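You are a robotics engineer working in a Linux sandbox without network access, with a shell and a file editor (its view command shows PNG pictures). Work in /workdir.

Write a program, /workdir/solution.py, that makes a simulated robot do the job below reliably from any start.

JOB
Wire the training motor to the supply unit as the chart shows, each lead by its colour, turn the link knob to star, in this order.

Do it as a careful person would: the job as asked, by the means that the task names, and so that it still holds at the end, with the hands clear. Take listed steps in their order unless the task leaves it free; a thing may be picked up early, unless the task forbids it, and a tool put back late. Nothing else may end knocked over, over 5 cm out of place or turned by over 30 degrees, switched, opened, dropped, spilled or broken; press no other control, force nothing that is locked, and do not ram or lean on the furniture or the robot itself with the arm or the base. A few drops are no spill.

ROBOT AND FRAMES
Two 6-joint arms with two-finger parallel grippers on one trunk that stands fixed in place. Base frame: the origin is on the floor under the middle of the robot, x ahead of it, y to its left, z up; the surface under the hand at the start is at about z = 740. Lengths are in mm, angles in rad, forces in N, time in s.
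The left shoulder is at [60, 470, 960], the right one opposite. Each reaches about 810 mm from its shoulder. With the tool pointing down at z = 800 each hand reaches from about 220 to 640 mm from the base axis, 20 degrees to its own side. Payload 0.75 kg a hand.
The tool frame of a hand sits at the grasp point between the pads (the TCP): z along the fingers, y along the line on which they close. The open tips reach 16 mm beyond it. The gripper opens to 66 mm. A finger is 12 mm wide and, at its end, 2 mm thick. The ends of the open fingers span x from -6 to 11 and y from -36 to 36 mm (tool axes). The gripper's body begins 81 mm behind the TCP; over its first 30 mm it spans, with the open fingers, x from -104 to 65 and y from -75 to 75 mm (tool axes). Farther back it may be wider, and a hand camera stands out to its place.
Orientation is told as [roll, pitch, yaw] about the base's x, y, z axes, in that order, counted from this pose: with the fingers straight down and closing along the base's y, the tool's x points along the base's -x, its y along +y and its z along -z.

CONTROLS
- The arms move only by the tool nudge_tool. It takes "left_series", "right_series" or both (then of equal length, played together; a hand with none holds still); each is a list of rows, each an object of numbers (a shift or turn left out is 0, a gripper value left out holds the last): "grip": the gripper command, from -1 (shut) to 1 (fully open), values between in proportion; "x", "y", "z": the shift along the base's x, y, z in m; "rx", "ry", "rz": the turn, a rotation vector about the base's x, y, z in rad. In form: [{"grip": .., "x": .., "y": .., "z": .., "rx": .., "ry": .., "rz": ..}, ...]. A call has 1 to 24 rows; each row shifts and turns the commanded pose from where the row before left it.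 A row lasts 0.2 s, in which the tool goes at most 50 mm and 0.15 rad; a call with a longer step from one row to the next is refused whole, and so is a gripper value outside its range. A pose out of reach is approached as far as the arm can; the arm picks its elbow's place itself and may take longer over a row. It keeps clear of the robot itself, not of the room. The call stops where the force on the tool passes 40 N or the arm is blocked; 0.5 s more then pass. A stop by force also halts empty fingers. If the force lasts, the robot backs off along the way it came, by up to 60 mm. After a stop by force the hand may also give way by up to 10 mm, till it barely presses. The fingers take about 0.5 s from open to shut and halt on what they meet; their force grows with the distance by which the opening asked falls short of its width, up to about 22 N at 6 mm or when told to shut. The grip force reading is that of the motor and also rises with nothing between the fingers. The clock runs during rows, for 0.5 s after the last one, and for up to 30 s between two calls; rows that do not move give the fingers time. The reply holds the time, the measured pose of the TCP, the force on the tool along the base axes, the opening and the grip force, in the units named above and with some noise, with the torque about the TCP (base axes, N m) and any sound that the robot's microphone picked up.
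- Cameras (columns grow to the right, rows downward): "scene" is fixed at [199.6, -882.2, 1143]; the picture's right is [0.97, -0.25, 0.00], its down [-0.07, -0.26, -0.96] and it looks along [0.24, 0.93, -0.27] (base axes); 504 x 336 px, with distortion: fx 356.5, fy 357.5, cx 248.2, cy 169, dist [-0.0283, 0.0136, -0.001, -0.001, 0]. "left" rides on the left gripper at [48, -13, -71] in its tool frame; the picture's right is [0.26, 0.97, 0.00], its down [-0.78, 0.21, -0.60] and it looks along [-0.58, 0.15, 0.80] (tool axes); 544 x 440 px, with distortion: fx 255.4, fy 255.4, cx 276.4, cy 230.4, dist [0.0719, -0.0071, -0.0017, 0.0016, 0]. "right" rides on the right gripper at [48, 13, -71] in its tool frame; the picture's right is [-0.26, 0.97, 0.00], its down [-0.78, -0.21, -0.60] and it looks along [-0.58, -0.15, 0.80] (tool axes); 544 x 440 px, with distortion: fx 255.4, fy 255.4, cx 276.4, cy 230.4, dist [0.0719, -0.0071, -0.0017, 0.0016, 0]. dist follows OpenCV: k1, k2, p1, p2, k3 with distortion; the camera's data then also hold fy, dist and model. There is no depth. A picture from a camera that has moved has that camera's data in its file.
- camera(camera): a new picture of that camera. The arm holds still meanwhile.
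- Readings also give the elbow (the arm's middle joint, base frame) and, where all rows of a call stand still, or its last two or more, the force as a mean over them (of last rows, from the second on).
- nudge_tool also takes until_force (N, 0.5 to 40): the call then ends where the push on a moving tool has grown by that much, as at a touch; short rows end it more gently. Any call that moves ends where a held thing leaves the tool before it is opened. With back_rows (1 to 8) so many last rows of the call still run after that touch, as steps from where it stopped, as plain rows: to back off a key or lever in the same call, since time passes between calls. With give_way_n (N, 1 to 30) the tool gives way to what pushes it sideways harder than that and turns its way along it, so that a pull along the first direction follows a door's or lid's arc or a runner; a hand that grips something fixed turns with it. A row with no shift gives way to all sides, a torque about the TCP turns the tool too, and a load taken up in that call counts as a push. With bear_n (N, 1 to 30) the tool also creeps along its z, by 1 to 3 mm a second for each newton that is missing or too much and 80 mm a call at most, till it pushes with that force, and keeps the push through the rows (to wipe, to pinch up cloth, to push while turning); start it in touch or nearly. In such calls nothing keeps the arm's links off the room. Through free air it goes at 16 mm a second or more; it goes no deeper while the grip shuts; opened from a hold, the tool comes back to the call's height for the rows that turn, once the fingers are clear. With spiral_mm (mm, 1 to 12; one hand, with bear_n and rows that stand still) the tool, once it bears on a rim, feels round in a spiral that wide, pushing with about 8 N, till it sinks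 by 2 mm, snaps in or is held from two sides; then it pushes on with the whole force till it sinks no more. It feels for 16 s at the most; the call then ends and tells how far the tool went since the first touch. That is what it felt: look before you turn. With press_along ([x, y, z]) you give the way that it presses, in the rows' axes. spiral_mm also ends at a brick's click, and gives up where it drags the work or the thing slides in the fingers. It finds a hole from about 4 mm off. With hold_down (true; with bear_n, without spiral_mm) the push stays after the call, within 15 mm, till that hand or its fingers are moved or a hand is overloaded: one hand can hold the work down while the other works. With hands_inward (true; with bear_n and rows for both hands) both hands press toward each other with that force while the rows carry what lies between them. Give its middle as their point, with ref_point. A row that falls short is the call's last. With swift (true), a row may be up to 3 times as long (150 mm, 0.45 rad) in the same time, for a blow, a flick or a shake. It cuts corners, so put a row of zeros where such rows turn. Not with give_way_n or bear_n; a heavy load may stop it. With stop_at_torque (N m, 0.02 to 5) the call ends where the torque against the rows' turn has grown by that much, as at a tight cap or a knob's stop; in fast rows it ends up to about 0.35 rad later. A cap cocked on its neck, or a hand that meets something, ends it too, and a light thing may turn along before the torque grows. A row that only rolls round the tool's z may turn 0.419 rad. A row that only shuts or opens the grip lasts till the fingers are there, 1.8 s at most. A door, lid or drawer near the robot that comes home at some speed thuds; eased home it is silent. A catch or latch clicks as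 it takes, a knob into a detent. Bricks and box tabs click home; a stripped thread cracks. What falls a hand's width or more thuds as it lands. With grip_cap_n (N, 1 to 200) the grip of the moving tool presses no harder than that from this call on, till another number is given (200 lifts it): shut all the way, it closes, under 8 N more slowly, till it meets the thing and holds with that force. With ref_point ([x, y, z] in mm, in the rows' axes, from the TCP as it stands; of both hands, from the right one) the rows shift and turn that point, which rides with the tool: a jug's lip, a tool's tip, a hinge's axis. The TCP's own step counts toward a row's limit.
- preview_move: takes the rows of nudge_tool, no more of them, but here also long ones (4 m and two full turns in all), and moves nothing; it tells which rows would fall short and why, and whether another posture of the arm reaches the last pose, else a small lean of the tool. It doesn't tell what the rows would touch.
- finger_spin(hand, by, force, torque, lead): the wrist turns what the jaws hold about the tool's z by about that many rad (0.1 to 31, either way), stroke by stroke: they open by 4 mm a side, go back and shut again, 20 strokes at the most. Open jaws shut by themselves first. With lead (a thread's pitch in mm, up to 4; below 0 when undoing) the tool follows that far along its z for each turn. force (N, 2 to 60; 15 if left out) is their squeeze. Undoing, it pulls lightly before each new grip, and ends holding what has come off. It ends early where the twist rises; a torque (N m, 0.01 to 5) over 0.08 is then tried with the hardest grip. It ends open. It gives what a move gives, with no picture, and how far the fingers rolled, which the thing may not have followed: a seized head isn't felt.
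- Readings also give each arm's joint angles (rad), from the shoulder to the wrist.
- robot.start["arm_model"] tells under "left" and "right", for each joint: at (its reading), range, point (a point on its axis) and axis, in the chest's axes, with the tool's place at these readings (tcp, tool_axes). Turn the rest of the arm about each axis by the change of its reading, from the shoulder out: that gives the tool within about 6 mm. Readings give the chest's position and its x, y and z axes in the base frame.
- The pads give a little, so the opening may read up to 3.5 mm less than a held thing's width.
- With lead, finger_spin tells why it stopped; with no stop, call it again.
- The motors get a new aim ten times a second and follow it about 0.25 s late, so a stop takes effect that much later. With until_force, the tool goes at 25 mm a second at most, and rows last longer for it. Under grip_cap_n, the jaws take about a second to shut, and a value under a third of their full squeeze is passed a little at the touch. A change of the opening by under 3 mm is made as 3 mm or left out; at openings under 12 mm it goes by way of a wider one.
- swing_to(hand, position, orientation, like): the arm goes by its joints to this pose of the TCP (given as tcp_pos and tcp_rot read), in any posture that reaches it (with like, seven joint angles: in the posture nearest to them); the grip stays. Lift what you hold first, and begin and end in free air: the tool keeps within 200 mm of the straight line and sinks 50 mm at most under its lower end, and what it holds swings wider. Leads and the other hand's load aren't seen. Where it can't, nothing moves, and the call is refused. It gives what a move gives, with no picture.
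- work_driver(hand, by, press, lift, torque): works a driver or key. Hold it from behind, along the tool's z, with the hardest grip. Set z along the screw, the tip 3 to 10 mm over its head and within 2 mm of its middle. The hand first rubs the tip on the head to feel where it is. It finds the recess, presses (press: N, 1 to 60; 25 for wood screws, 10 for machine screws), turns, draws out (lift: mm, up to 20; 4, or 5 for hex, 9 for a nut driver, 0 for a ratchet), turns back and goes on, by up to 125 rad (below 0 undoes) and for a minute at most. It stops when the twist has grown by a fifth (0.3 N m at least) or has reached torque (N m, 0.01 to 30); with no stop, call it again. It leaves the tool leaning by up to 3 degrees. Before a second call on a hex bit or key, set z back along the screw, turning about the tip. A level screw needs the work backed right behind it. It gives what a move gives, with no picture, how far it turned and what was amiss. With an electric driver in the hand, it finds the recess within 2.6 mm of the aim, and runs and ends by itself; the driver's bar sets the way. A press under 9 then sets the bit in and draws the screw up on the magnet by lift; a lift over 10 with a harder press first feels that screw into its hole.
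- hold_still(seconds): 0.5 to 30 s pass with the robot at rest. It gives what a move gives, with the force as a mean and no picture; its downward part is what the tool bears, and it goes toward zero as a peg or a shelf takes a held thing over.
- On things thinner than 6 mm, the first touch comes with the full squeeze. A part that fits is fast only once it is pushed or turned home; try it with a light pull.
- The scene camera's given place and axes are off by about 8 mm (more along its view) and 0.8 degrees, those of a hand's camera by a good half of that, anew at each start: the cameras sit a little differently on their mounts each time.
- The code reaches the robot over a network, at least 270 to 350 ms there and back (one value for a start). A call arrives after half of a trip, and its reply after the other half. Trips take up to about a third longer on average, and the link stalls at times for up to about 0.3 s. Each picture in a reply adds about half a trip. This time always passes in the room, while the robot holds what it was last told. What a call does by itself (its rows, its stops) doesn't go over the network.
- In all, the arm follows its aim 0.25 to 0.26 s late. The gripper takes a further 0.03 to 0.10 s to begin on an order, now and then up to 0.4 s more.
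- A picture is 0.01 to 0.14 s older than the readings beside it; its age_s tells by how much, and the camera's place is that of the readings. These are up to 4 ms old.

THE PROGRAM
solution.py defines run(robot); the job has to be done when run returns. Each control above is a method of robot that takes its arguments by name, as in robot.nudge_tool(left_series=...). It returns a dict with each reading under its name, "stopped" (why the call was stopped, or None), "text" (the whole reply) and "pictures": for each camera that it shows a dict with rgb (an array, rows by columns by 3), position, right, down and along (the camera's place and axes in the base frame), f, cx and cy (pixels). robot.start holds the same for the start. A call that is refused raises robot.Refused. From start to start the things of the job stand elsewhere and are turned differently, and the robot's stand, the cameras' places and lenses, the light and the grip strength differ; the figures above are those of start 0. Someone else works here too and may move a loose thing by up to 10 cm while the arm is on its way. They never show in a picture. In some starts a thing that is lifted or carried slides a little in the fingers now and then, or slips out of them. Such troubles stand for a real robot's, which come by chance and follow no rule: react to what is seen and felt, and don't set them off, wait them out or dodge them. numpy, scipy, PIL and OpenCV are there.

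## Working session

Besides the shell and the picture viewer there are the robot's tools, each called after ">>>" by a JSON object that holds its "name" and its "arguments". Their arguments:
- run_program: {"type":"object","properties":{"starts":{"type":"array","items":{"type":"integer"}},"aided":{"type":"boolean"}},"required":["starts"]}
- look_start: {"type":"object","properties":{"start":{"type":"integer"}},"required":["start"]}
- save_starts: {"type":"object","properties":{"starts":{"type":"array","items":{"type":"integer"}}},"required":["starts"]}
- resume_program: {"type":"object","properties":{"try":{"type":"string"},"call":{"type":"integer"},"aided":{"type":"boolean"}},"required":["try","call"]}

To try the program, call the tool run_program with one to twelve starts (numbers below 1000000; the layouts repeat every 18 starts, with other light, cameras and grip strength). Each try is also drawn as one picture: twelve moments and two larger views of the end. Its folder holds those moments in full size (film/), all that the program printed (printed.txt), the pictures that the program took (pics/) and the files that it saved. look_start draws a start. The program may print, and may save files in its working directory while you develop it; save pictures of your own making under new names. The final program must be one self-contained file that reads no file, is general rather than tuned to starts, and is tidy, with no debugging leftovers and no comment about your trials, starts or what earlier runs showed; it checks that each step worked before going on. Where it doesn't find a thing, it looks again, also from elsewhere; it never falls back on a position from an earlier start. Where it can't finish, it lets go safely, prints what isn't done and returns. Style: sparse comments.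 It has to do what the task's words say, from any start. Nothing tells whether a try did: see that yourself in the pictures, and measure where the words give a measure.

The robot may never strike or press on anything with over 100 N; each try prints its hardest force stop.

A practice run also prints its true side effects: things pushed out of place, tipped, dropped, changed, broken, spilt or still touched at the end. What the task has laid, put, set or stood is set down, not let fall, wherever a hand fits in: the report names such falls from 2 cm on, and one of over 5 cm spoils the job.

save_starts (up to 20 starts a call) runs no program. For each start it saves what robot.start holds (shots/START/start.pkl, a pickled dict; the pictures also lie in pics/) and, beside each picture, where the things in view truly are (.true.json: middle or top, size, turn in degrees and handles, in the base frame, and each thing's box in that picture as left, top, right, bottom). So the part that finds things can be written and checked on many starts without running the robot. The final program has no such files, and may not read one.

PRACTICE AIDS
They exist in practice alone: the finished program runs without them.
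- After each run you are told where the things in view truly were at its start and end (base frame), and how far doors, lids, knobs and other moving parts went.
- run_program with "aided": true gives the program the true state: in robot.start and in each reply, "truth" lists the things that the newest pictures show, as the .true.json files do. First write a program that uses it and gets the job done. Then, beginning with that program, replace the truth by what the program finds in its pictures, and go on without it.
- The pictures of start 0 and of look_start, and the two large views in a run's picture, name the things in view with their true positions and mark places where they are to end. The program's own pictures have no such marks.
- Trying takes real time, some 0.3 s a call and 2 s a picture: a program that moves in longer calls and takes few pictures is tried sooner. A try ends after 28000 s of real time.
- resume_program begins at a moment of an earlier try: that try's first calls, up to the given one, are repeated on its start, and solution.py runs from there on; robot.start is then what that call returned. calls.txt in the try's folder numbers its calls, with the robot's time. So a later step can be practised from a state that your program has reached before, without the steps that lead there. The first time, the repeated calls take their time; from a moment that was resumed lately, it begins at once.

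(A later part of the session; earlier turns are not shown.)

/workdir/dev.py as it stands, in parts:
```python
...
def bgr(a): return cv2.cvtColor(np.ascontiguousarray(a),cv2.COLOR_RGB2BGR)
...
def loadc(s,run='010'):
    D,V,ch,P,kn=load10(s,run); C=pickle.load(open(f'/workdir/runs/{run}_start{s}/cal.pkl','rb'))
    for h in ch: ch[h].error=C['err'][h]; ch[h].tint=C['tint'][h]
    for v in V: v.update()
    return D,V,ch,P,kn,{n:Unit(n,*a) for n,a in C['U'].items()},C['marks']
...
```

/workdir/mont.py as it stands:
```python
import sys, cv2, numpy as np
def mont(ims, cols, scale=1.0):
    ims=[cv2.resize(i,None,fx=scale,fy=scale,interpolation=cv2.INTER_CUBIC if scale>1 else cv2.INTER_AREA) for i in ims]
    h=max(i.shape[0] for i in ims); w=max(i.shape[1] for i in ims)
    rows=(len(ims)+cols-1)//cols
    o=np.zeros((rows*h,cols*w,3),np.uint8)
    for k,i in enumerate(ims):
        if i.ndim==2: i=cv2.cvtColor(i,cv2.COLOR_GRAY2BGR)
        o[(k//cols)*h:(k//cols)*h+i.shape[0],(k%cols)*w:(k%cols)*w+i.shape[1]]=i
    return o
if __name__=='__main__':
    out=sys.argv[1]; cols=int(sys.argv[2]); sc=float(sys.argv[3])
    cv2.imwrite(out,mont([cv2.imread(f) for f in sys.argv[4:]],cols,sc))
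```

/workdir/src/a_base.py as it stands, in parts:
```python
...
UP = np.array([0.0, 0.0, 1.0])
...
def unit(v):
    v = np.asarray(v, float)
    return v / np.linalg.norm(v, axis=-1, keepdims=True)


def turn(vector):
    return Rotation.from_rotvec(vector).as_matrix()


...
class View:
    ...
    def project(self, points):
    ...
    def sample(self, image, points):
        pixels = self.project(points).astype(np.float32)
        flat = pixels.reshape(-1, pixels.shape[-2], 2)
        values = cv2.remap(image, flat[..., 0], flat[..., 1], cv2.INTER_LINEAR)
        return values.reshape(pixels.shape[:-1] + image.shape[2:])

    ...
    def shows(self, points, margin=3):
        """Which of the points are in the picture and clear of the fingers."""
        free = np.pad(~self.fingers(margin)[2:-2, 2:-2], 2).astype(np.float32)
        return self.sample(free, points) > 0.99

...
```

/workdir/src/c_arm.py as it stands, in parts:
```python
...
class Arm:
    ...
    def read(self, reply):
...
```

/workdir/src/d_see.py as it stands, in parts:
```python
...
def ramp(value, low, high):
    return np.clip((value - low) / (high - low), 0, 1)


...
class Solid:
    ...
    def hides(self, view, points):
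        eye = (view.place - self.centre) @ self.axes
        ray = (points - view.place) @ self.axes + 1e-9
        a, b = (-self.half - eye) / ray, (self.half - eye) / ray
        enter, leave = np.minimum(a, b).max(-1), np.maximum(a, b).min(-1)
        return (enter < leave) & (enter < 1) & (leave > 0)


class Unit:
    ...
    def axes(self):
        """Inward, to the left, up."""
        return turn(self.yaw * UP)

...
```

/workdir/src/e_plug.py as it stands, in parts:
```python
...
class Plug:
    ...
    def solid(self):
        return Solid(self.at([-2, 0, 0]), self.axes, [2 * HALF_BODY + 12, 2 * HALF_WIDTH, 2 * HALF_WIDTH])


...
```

```bash
cd /workdir && cat src/d_see.py dev.py show.py
```

```text
# Colours: judged against the bench mat, since each camera has its own cast and exposure.

COLOURS = ("brown", "black", "grey", "blue", "green")


def ramp(value, low, high):
    return np.clip((value - low) / (high - low), 0, 1)


def mat_tint(views):
    """The mat's red and blue over its green, as this camera sees them."""
    spots = np.array([[x, y, BENCH] for x in range(290, 470, 10) for y in range(-330, 330, 10)], float)
    seen = np.concatenate([v.sample(v.rgb, spots)[v.shows(spots)] for v in views]) + 2.0
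    seen = np.log(seen[seen.max(1) <= max(240, np.percentile(seen.max(1), 10))])
    return np.median(seen[:, ::2] - seen[:, 1:2], axis=0)


def colour_maps(view):
    """For each colour, how well each pixel has it, from 0 to 1."""
    rgb = cv2.GaussianBlur(view.rgb.astype(np.float32), (0, 0), 0.7)
    log = np.log(rgb + 6)
    red, blue = (log[..., 2 * k] - log[..., 1] - np.float32(view.chain.tint[k]) for k in (0, 1))
    burnt = ramp(rgb.max(2), 238, 252)
    mat = ((np.abs(red) < 0.07) & (np.abs(blue) < 0.08) & (rgb[..., 1] > 70)) | (burnt > 0.5)
    usual = np.median(log[..., 1][mat]) if mat.sum() > 2000 else np.log(200.0)
    near = [cv2.GaussianBlur(a.astype(np.float32), (0, 0), 18) for a in (log[..., 1] * mat, mat)]
    light = log[..., 1] - (near[0] + 0.05 * np.float32(usual)) / (near[1] + 0.05)
    maps = {"blue": ramp(blue - red, 0.42, 0.75) * ramp(blue, 0.2, 0.4),
            "green": ramp(-red, 0.17, 0.4) * ramp(blue, 0.25, 0.1),
            "brown": ramp(red, 0.06, 0.17) * ramp(-light, 0.1, 0.3),
            "red": ramp(red, 0.3, 0.5)}
    plain = 1 - np.max([maps[c] for c in ("blue", "green", "brown")], axis=0)
    neutral = ramp(blue - red, 0.05, 0.21)
    maps["black"] = plain * ramp(-light + 0.25 * neutral, 0.72, 0.95)
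    maps["grey"] = plain * neutral * (1 - maps["black"]) * (1 - burnt) * (1 - cv2.dilate(maps["blue"], np.ones((5, 5))))
    maps["mat"] = 1 - np.max([maps[c] for c in COLOURS], axis=0)
    return maps


# The two units: each has a row of five sockets with coloured rings on its front.

RING_RADIUS, SOCKET_PITCH, SOCKET_HEIGHT = 10.0, 40.0, 48.0
UNIT_SIZE = np.array([87.0, 216.0, 80.0])
RINGS = {"supply": (None, None, None, "blue", "green"), "motor": ("green", "red", "red", "red", "blue")}


class Solid:
    """A box that the hands must keep clear of."""

    def __init__(self, centre, axes, size):
        self.centre, self.axes, self.half = centre, axes, np.asarray(size) / 2

    def distance(self, points):
        out = np.abs((points - self.centre) @ self.axes) - self.half
        return np.linalg.norm(np.maximum(out, 0), axis=-1) + np.minimum(out.max(-1), 0)

    def hides(self, view, points):
        eye = (view.place - self.centre) @ self.axes
        ray = (points - view.place) @ self.axes + 1e-9
        a, b = (-self.half - eye) / ray, (self.half - eye) / ray
        enter, leave = np.minimum(a, b).max(-1), np.maximum(a, b).min(-1)
        return (enter < leave) & (enter < 1) & (leave > 0)


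class Unit:
    def __init__(self, name, middle, yaw):
        self.name, self.middle, self.yaw = name, np.array(middle, float), yaw

    @property
    def axes(self):
        """Inward, to the left, up."""
        return turn(self.yaw * UP)

    @property
    def sockets(self):
        return self.middle - SOCKET_PITCH * np.arange(-2, 3)[:, None] * self.axes[:, 1]

    def solid(self, margin=0.0):
        offset = [UNIT_SIZE[0] / 2, 0, UNIT_SIZE[2] / 2 - SOCKET_HEIGHT]
        return Solid(self.middle + self.axes @ offset, self.axes, UNIT_SIZE + 2 * margin)


def nearest_point(places, rays):
    across = np.eye(3) - rays[:, :, None] * rays[:, None]
    return np.linalg.solve(across.sum(0) + 1e-9 * np.eye(3), np.einsum("nij,nj->i", across, places))


def ring_blobs(view):
    """Coloured ellipses, each with the ray to it and the distance at which it has a ring's size."""
    maps, hidden, found = colour_maps(view), view.fingers(2), []
    for colour in ("green", "blue", "red"):
        mask = ((maps[colour] > 0.5) & ~hidden).astype(np.uint8)
        for outline in cv2.findContours(mask, cv2.RETR_EXTERNAL, cv2.CHAIN_APPROX_NONE)[0]:
            if not 16 < len(outline) < 250:
                continue
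            filled = cv2.drawContours(np.zeros_like(mask), [outline], 0, 1, cv2.FILLED)
            rays = view.rays(view.straighten(cv2.findNonZero(filled)))
            flat, spread, _ = np.linalg.svd((rays - rays.mean(0)) / np.sqrt(len(rays)), full_matrices=False)
            within = np.linalg.norm(flat[:, :2], axis=1) * np.sqrt(len(rays)) < 2.05
            if within.mean() > 0.97 and spread[1] > 0.3 * spread[0]:
                found.append((colour, view.place, unit(rays.mean(0)), RING_RADIUS / (2 * spread[0])))
    return found


def find_units(views):
    """The units whose rings the views agree on."""
    blobs = [b for v in views for b in ring_blobs(v)]
    if len(blobs) < 8:
        return {}
    colours, places, rays, ranges = (np.array(a) for a in zip(*blobs))

    def agree(point, colour, within):
        reach = point - places
        ahead = np.sum(reach * rays, 1)
        off = np.linalg.norm(reach - ahead[:, None] * rays, axis=1)
        return (colours == colour) & (off < within) & (np.abs(ahead / ranges - 1) < 0.25)

    rings = {"green": [], "blue": [], "red": []}
    for i, j in itertools.combinations(range(len(blobs)), 2):
        if colours[i] == colours[j] and rays[i] @ rays[j] < 0.98:
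            point = nearest_point(places[[i, j]], rays[[i, j]])
            backers = agree(point, colours[i], 3.0)
            if backers[i] and backers[j] and abs(point[2] - BENCH - SOCKET_HEIGHT) < 30:
                point = nearest_point(places[backers], rays[backers])
                if all(np.linalg.norm(point - other) > 2 for other in rings[colours[i]]):
                    rings[colours[i]].append(point)
    units = {}
    for name, row in RINGS.items():
        best = 4
        for (i, first), (j, second) in itertools.combinations([r for r in enumerate(row) if r[1]], 2):
            for a, b in itertools.product(rings[first], rings[second]):
                step = (a - b) / (j - i)
                if abs(np.linalg.norm(step) - SOCKET_PITCH) > 3 or step[1] < 25 or abs(step[2]) > 3:
                    continue
                trial = Unit(name, a + (i - 2) * step, np.arctan2(-step[0], step[1]))
                votes = sum(agree(s, c, 3.0).sum() for s, c in zip(trial.sockets, row) if c)
                if votes > best:
                    units[name], best = trial, votes
    return units


def sight_ring(view, socket, axes, within=3.5, hidden=None):
    """Where a ring's rim is centred on the plane of its face, or None where it is not plain to see."""
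    toward = socket - view.place
    pixel = np.linalg.norm(toward) / view.f[0]
    if unit(toward) @ axes[:, 0] < 0.3 or pixel > 1.5:
        return None
    angles, radii = np.arange(48) * np.pi / 24, np.arange(-4, 4.01, 0.25)
    spokes = np.c_[np.cos(angles), np.sin(angles)]
    image = np.sqrt(cv2.GaussianBlur(view.rgb.astype(np.float32), (0, 0), 0.6))
    shift = np.zeros(2)
    for reach in (within, 1.5):
        points = socket + (shift + spokes[:, None] * (RING_RADIUS + radii)[:, None]) @ axes[:, 1:].T
        shown = view.shows(points) & (True if hidden is None else ~hidden(points))
        slope = np.gradient(ndimage.gaussian_filter1d(view.sample(image, points), 1.5, axis=1), axis=1)
        strength = np.maximum(slope.sum(2), 0) * ndimage.binary_erosion(shown, np.ones((1, 7)))
        grid = np.arange(-reach, reach + 0.01, 0.25)
        moves = np.array(list(itertools.product(grid, grid)))
        index = np.clip(np.round((moves @ spokes.T + 4) * 4).astype(int), 0, len(radii) - 1)
        move = moves[np.sqrt(strength[np.arange(48), index]).sum(1).argmax()]
        window = np.abs(radii - (spokes @ move)[:, None]) < 1.3
        weight = (strength * window) ** 3
        edge = (weight @ radii) / (weight.sum(1) + 1e-12)
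        peak = (strength * window).max(1)
        use = (peak > max(0.12, 0.3 * np.percentile(peak, 85))) & (shown | ~window).all(1)
        for _ in range(2):
            if use.sum() < 16 or np.linalg.eigvalsh(spokes[use].T @ spokes[use])[0] < 4:
                return None
            move = np.linalg.lstsq(spokes[use], edge[use], rcond=None)[0]
            use &= np.abs(edge - spokes @ move) < 0.5
        shift = shift + move
    return socket + axes[:, 1:] @ shift if use.sum() >= 16 else None


def ring_tracks(units, views):
    """For each socket of each unit, its sightings."""
    tracks = {}
    for box in units.values():
        for k, socket in enumerate(box.sockets):
            seen = [(i, sight_ring(v, socket, box.axes)) for i, v in enumerate(views)]
            tracks[box.name, k] = [(i, views[i].straighten(views[i].project(p))[0]) for i, p in seen if p is not None]
    return tracks


def fit_unit(box, views, tracks):
    """Sets the unit where its rings were sighted; returns how many sightings agree."""
    sightings = [(k, views[i], spot) for k in range(5) for i, spot in tracks[box.name, k]]
    if len(sightings) < 6:
        return 0

    def miss(x):
        sockets = Unit(box.name, x[:3], x[3] / 100).sockets
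        local = np.array([(sockets[k] - v.place) @ v.axes for k, v, _ in sightings])
        return (local[:, :2] - local[:, 2:] * [spot for _, _, spot in sightings]).ravel()

    fit = least_squares(miss, np.r_[box.middle, 100 * box.yaw], loss="cauchy", f_scale=0.5)
    box.middle, box.yaw = fit.x[:3], fit.x[3] / 100
    return int((np.linalg.norm(fit.fun.reshape(-1, 2), axis=1) < 1).sum())


# The chart stands behind the supply unit. Its rows of dots run in the order of the sockets.

def chart_plane(supply, marks):
    """A point on the chart, and its axes to the right and upward."""
    local = (marks - supply.middle) @ supply.axes
    local = local[(local[:, 0] > UNIT_SIZE[0] + 10) & (local[:, 0] < 400) & (np.abs(local[:, 1] - 30) < 160) & (local[:, 2] > 35)]
    if len(local) < 12:
        return None
    terms, chance = np.c_[np.ones(len(local)), local[:, 1:]], np.random.default_rng(0)
    picks = [chance.choice(len(local), 3, replace=False) for _ in range(200)]
    fits = [np.abs(terms @ np.linalg.lstsq(terms[k], local[k, 0], rcond=None)[0] - local[:, 0]) < 2 for k in picks]
    agree = max(fits, key=np.sum)
    depth, skewed, lean = np.linalg.lstsq(terms[agree], local[agree, 0], rcond=None)[0]
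    right = supply.axes @ unit([-skewed, -1, 0])
    upward = supply.axes @ [lean, 0, 1]
    return supply.middle + supply.axes @ [depth + 90 * lean, 0, 90], right, unit(upward - right * (upward @ right))


def chart_picture(plane, units, views):
    """The chart seen square on, a pixel to a millimetre, with its paper made white."""
    centre, right, upward = plane
    points = centre + np.arange(-360, 260)[None, :, None] * right - np.arange(-170, 150)[:, None, None] * upward
    total, count = np.zeros(points.shape), np.zeros(points.shape[:2])
    for view in views:
        toward = centre - view.place
        shown = view.shows(points, 6) & ~np.any([u.solid(4).hides(view, points) for u in units.values()], axis=0)
        if shown.mean() < 0.1 or unit(toward) @ np.cross(upward, right) < 0.5 or np.linalg.norm(toward) > 520:
            continue
        picture = view.sample(view.rgb, points).astype(np.float32) + 1
        paper = np.dstack([ndimage.maximum_filter(ndimage.uniform_filter(c * shown, 5), 45) for c in picture.transpose(2, 0, 1)])
        weight = shown * ramp(-paper.min(2), -262, -245)
        total += weight[..., None] * picture / np.maximum(paper, 1)
        count += weight
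    return ((total + 1e-3) / (count[..., None] + 1e-3)).astype(np.float32)


def ink_colour(ink):
    red, green, blue = np.log(ink + 0.02)
    if blue - red > 0.35 and blue > green + 0.15:
        return "blue"
    if green - red > 0.25:
        return "green"
    if red - blue > 0.3:
        return "brown"
    return "black" if green < -0.75 else "grey"


def read_chart(picture):
    """For each colour, the numbers of its sockets on the supply and the motor; None where it isn't legible."""
    ink = 1 - picture.min(2)
    solid = cv2.morphologyEx(ink, cv2.MORPH_OPEN, cv2.getStructuringElement(cv2.MORPH_ELLIPSE, (11, 11)))
    spots = cv2.GaussianBlur(solid, (0, 0), 4) - cv2.GaussianBlur(solid, (0, 0), 10)
    dots = np.argwhere((spots == ndimage.maximum_filter(spots, 25)) & (spots > 0.04))
    columns, smooth = [], cv2.GaussianBlur(picture, (0, 0), 2)
    for top, bottom in itertools.combinations(dots, 2):
        height, slant = bottom - top
        if 70 < height < 220 and abs(slant) < 0.06 * height:
            apart = np.linalg.norm(np.linspace(top, bottom, 5)[:, None] - dots, axis=2)
            column = dots[apart.argmin(1)]
            colours = [ink_colour(smooth[r, c]) for r, c in column]
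            if apart.min(1).max() < 3.5 and set(colours) == set(COLOURS):
                columns.append((top[1], colours))
    if len(columns) != 2:
        return None
    (_, supply), (_, motor) = sorted(columns)
    return {colour: {"supply": supply.index(colour), "motor": motor.index(colour)} for colour in COLOURS}
import glob,pickle,time,sys,json
for f in sorted(glob.glob('/workdir/src/*.py')): exec(compile(open(f).read(),f,'exec'))
from mont import mont
np.set_printoptions(precision=2,suppress=True,linewidth=220)
def load0(run):
    D=pickle.load(open(f'/workdir/runs/{run}/log.pkl','rb'))
    ch={h:Chain(D['start'],h) for h in HANDS}
    V=[View(l[2]['pictures'][l[1]],ch[l[1]],np.array(l[3][l[1]+'_joint angles'])[JOINTS],l[3][l[1]+'_gripper_width']) for l in D['log']]
    return D,ch,V
def bgr(a): return cv2.cvtColor(np.ascontiguousarray(a),cv2.COLOR_RGB2BGR)
def errstr(e): return f'off {np.degrees(e[:6])} cam {e[6:9]} {np.degrees(e[9:])}'
def load(run):
    import copy
    d=glob.glob(f'/workdir/runs/{run}*')[0]
    D=pickle.load(open(d+'/log.pkl','rb'))
    ch={h:Chain(D['start'],h) for h in HANDS};V=[]
    for r in D['views']:
        v=View.__new__(View);v.__dict__.update(r);v.chain=copy.copy(ch[r['hand']]);v.chain.error=r['error'];v.update();V.append(v)
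    return D,V
def note(*a): print(*a)
def keep(*a,**k): pass
def load10(s,run='010'):
    D,V=load(f'{run}_start{s}')
    ch={h:Chain(D['start'],h) for h in HANDS}
    for h in HANDS: ch[h].error=D['err'][h]
    for v in V: v.chain=ch[v.hand]; v.update()
    T=D['truth']; P=[]
    for t in T:
        if t['name'].endswith('plug'):
            c=np.array(t['centre']); L=[u for u in T if u['name']==t['name'].replace('plug','lead')]
            e=min(L[0]['corners'],key=lambda q:np.linalg.norm(q-c)); P.append((t['name'].split()[0],c,unit(c-e)))
    kn=np.array([t for t in T if t['name']=='link knob'][0]['pivot'])
    return D,V,ch,P,kn
def loadc(s,run='010'):
    D,V,ch,P,kn=load10(s,run); C=pickle.load(open(f'/workdir/runs/{run}_start{s}/cal.pkl','rb'))
    for h in ch: ch[h].error=C['err'][h]; ch[h].tint=C['tint'][h]
    for v in V: v.update()
    return D,V,ch,P,kn,{n:Unit(n,*a) for n,a in C['U'].items()},C['marks']
def dots(im,v,X,col=(0,0,255),r=2,sc=1):
    for p in v.project(np.array(X,float).reshape(-1,3)): cv2.circle(im,tuple(np.round(((p+.5)*sc-.5)*8).astype(int)),r*8,col,-1,cv2.LINE_AA,3)
CC=dict(brown=(30,80,160),black=(0,0,0),grey=(150,150,150),blue=(255,60,0),green=(0,180,0),mat=(200,240,255))
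def draw_map(m):
    im=sum(m.maps[c][...,None]*np.array(CC[c]) for c in CC)/np.maximum(sum(m.maps.values()),1e-3)[...,None]+(1-m.known[...,None])*[255,200,255]
    return np.ascontiguousarray(np.clip(im,0,255).astype(np.uint8))
def crop(v,plug,txt='',r=60,sc=2,more=()):
    im=cv2.resize(bgr(v.rgb),None,fx=sc,fy=sc,interpolation=cv2.INTER_CUBIC)
    for p,col in list(more)+[(plug,(0,0,255))]:
        L=outline(p,v)[0]
        if len(L):
            for q in v.project(p.at(L)):
                x,y=np.round((q+.5)*sc-.5).astype(int)
                if 0<=y<im.shape[0] and 0<=x<im.shape[1]: im[y,x]=col
    c=np.clip(v.project(plug.place),0,[543,439]); im=cv2.getRectSubPix(im,(2*r*sc,2*r*sc),tuple(map(float,np.round(c*sc)+.5)))
    cv2.putText(im,txt,(2,12),0,.42,(255,0,255),1); return im
exec(open('dev.py').read())
D,V=load(sys.argv[1]); cols=int(sys.argv[2]); sc=float(sys.argv[3])
idx=[int(a) for a in sys.argv[4:]] or range(len(V))
ims=[]
for i in idx:
    im=bgr(V[i].rgb); cv2.putText(im,f'{i} {V[i].tag}',(4,16),0,.6,(0,0,255),2); ims.append(im)
cv2.imwrite('v/a.png',mont(ims,cols,sc))
```

```bash
cd /workdir && cat > t31.py <<'EOF'
exec(open('dev.py').read())
ims=[]
for s in (0,3,8):
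    D,V,ch,P,kn,U,marks=loadc(s)
    if s==0: print([t for t in D['truth'] if 'knob' in t['name']])
    box=U['motor']; print(s,kn,(kn-box.middle)@box.axes, box.middle)
    c=box.middle+box.axes@[53,0,45]
    ok=[v for v in V if v.shows(c[None]).all() and not box.solid().hides(v,c[None]+[0,0,5]).any()]
    ok.sort(key=lambda v:np.linalg.norm(v.place-c)/max(unit(v.place-c)[2],.05))
    for v in ok[:4]:
        p=v.project(c); im=cv2.resize(cv2.getRectSubPix(bgr(v.rgb),(100,100),tuple(map(float,p))),None,fx=3,fy=3,interpolation=cv2.INTER_CUBIC)
        cv2.putText(im,f'{s} {np.linalg.norm(v.place-c):.0f} {unit(v.place-c)[2]:.2f}',(4,16),0,.6,(0,0,255),2); ims.append(im)
cv2.imwrite('v/a.png',mont(ims,4,1))
EOF
python t31.py
```

```text
[{'name': 'link knob', 'centre': [582.0, -120.0, 830.0], 'handles': [[582.0, -120.0, 835.0]], 'moves': 'turns', 'axis': [0.0, 0.0, -1.0], 'pivot': [582.0, -120.0, 820.0], 'now': -45.0, 'shut_open': [-45.0, 45.0]}]
0 [ 582. -120.  820.] [55.3   1.12 31.08] [ 526.7  -120.96  788.92]
3 [ 582. -170.  820.] [47.4   3.77 31.03] [ 534.59 -173.71  788.97]
8 [ 582. -170.  820.] [48.24 -1.91 30.89] [ 533.76 -168.04  789.11]
```

View /workdir/v/a.png

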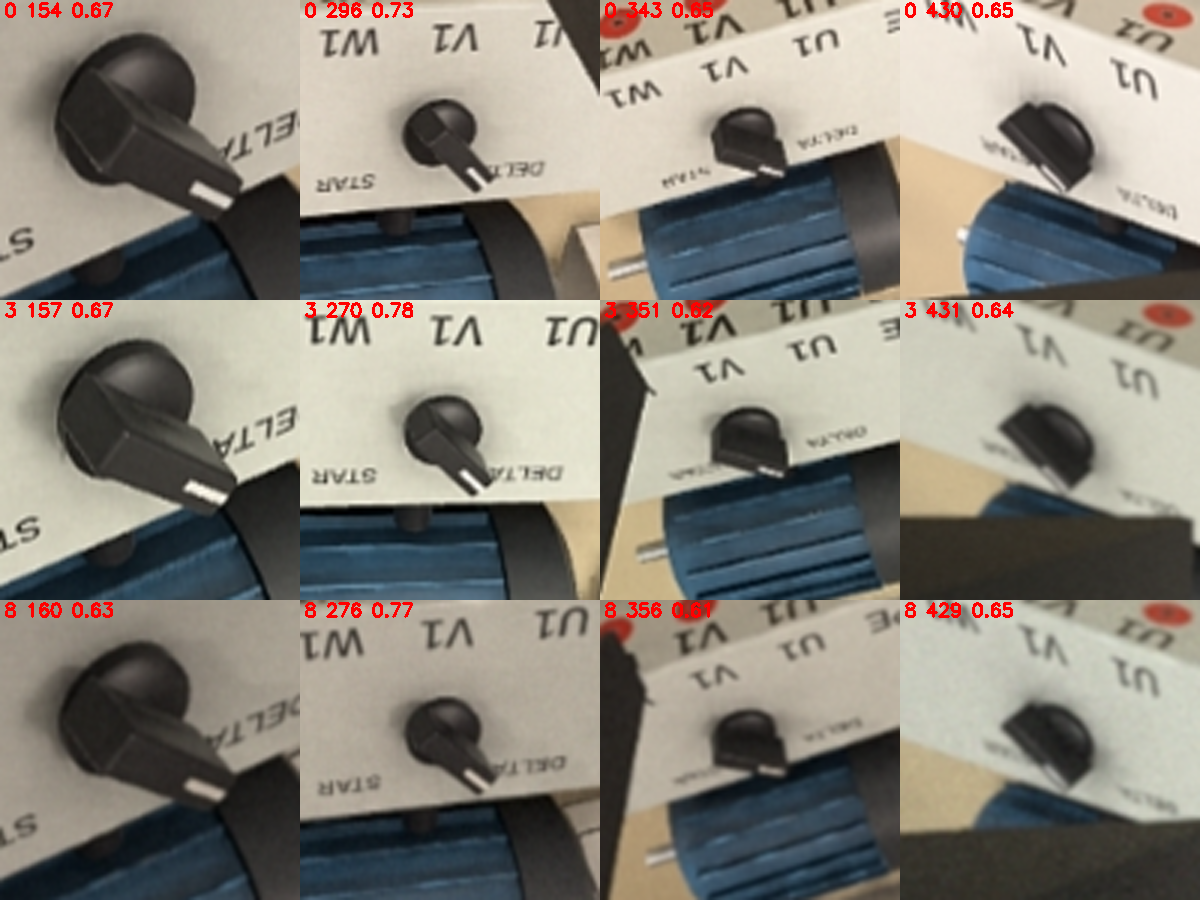

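```bash
cd /workdir && cat > t32.py <<'EOF'
exec(open('dev.py').read())
from scipy.optimize import minimize
S=[]
for s in range(9):
    D,V,ch,P,kn,U,marks=loadc(s); box=U['motor']; c=box.middle+box.axes@[53,0,45]
    ok=[v for v in V if v.shows(c[None],25).all() and unit(v.place-c)[2]>.6 and np.linalg.norm(v.place-c)<440]
    for v in ok:
        p=np.round(v.project(c)).astype(int); g=cv2.resize(cv2.getRectSubPix(v.rgb.astype(np.float32).mean(2).astype(np.float32),(90,90),tuple(map(float,p))),None,fx=4,fy=4,interpolation=cv2.INTER_CUBIC)
        piv=box.middle+box.axes@[53,0,32]; panel=np.median(v.sample(v.rgb,piv+np.array([[x,y,0] for x in(-25,-20,0) for y in(-30,30)],float)))
        top=v.project(box.middle+np.array([[x,y,32] for x,y in((5,-60),(82,-60),(82,60),(5,60))])@box.axes.T)
        m=np.zeros(g.shape,np.uint8); cv2.fillConvexPoly(m,np.round((top-p+45)*4-.5).astype(np.int32),1)
        S.append((s,v,box,p,(ramp(g/panel,.85,.4)-.5)*m,g))
print(len(S))
a=np.arange(16)*np.pi/8
def parts(x):
    px,py,pz,back,front,w,h,r,dh,dz,s0,s1=x
    dome=np.array([[r*np.cos(t)*np.cos(e),r*np.sin(t)*np.cos(e),dz+dh*np.sin(e)] for t in a for e in (0,.5,1,1.4)])
    return [(dome,1),(np.array(list(itertools.product((back,front),(-w,w),(3,h)))),1),(np.array(list(itertools.product((s0,s1),(-1.2,1.2),(h+.3,)))),0)]
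def mask(x,v,box,p):
    m=np.zeros((360,360),np.float32)
    for P,val in parts(x):
        q=(v.project(box.middle+box.axes@x[:3]+P@turn((box.yaw+np.pi/4)*UP).T)-p+45)*4-.5
        cv2.fillConvexPoly(m,cv2.convexHull(np.round(q*8).astype(np.int32)),val,shift=3)
    return m
f=lambda x:-sum((mask(x,v,b,p)*d).sum()*(np.linalg.norm(v.place-b.middle)/200) for s,v,b,p,d,g in S)
x=np.array([52.5,0,32,-15,18.5,4.5,21,14,6,2,10,17.])
best=f(x)
for step in (1,.5,.25):
    go=True
    while go:
        go=False
        for k in range(12):
            for sg in(1,-1):
                y=x.copy();y[k]+=sg*step;e=f(y)
                if e<best: best,x,go=e,y,True
    print(x,best)
ims=[]
for s,v,b,p,d,g in S[::3][:12]:
    im=cv2.cvtColor(np.clip(g,0,255).astype(np.uint8),cv2.COLOR_GRAY2BGR); cv2.drawContours(im,cv2.findContours(mask(x,v,b,p).astype(np.uint8),cv2.RETR_LIST,1)[0],-1,(0,0,255),1); ims.append(im[40:320,40:320])
cv2.imwrite('v/a.png',mont(ims,4,1))
EOF
python t32.py
```

```text
33
[ 51.5  -1.   32.  -16.   17.5   4.5  22.   15.   12.    2.    6.   20. ] -272860.3004158916
[ 51.5  -0.5  32.  -16.   17.    5.   22.   15.   11.    2.    6.   19. ] -274171.80021000723
[ 51.5   -0.5   32.   -16.25  17.     4.5   22.75  14.75  12.5    1.75   5.25  19.5 ] -275366.68096025416
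```

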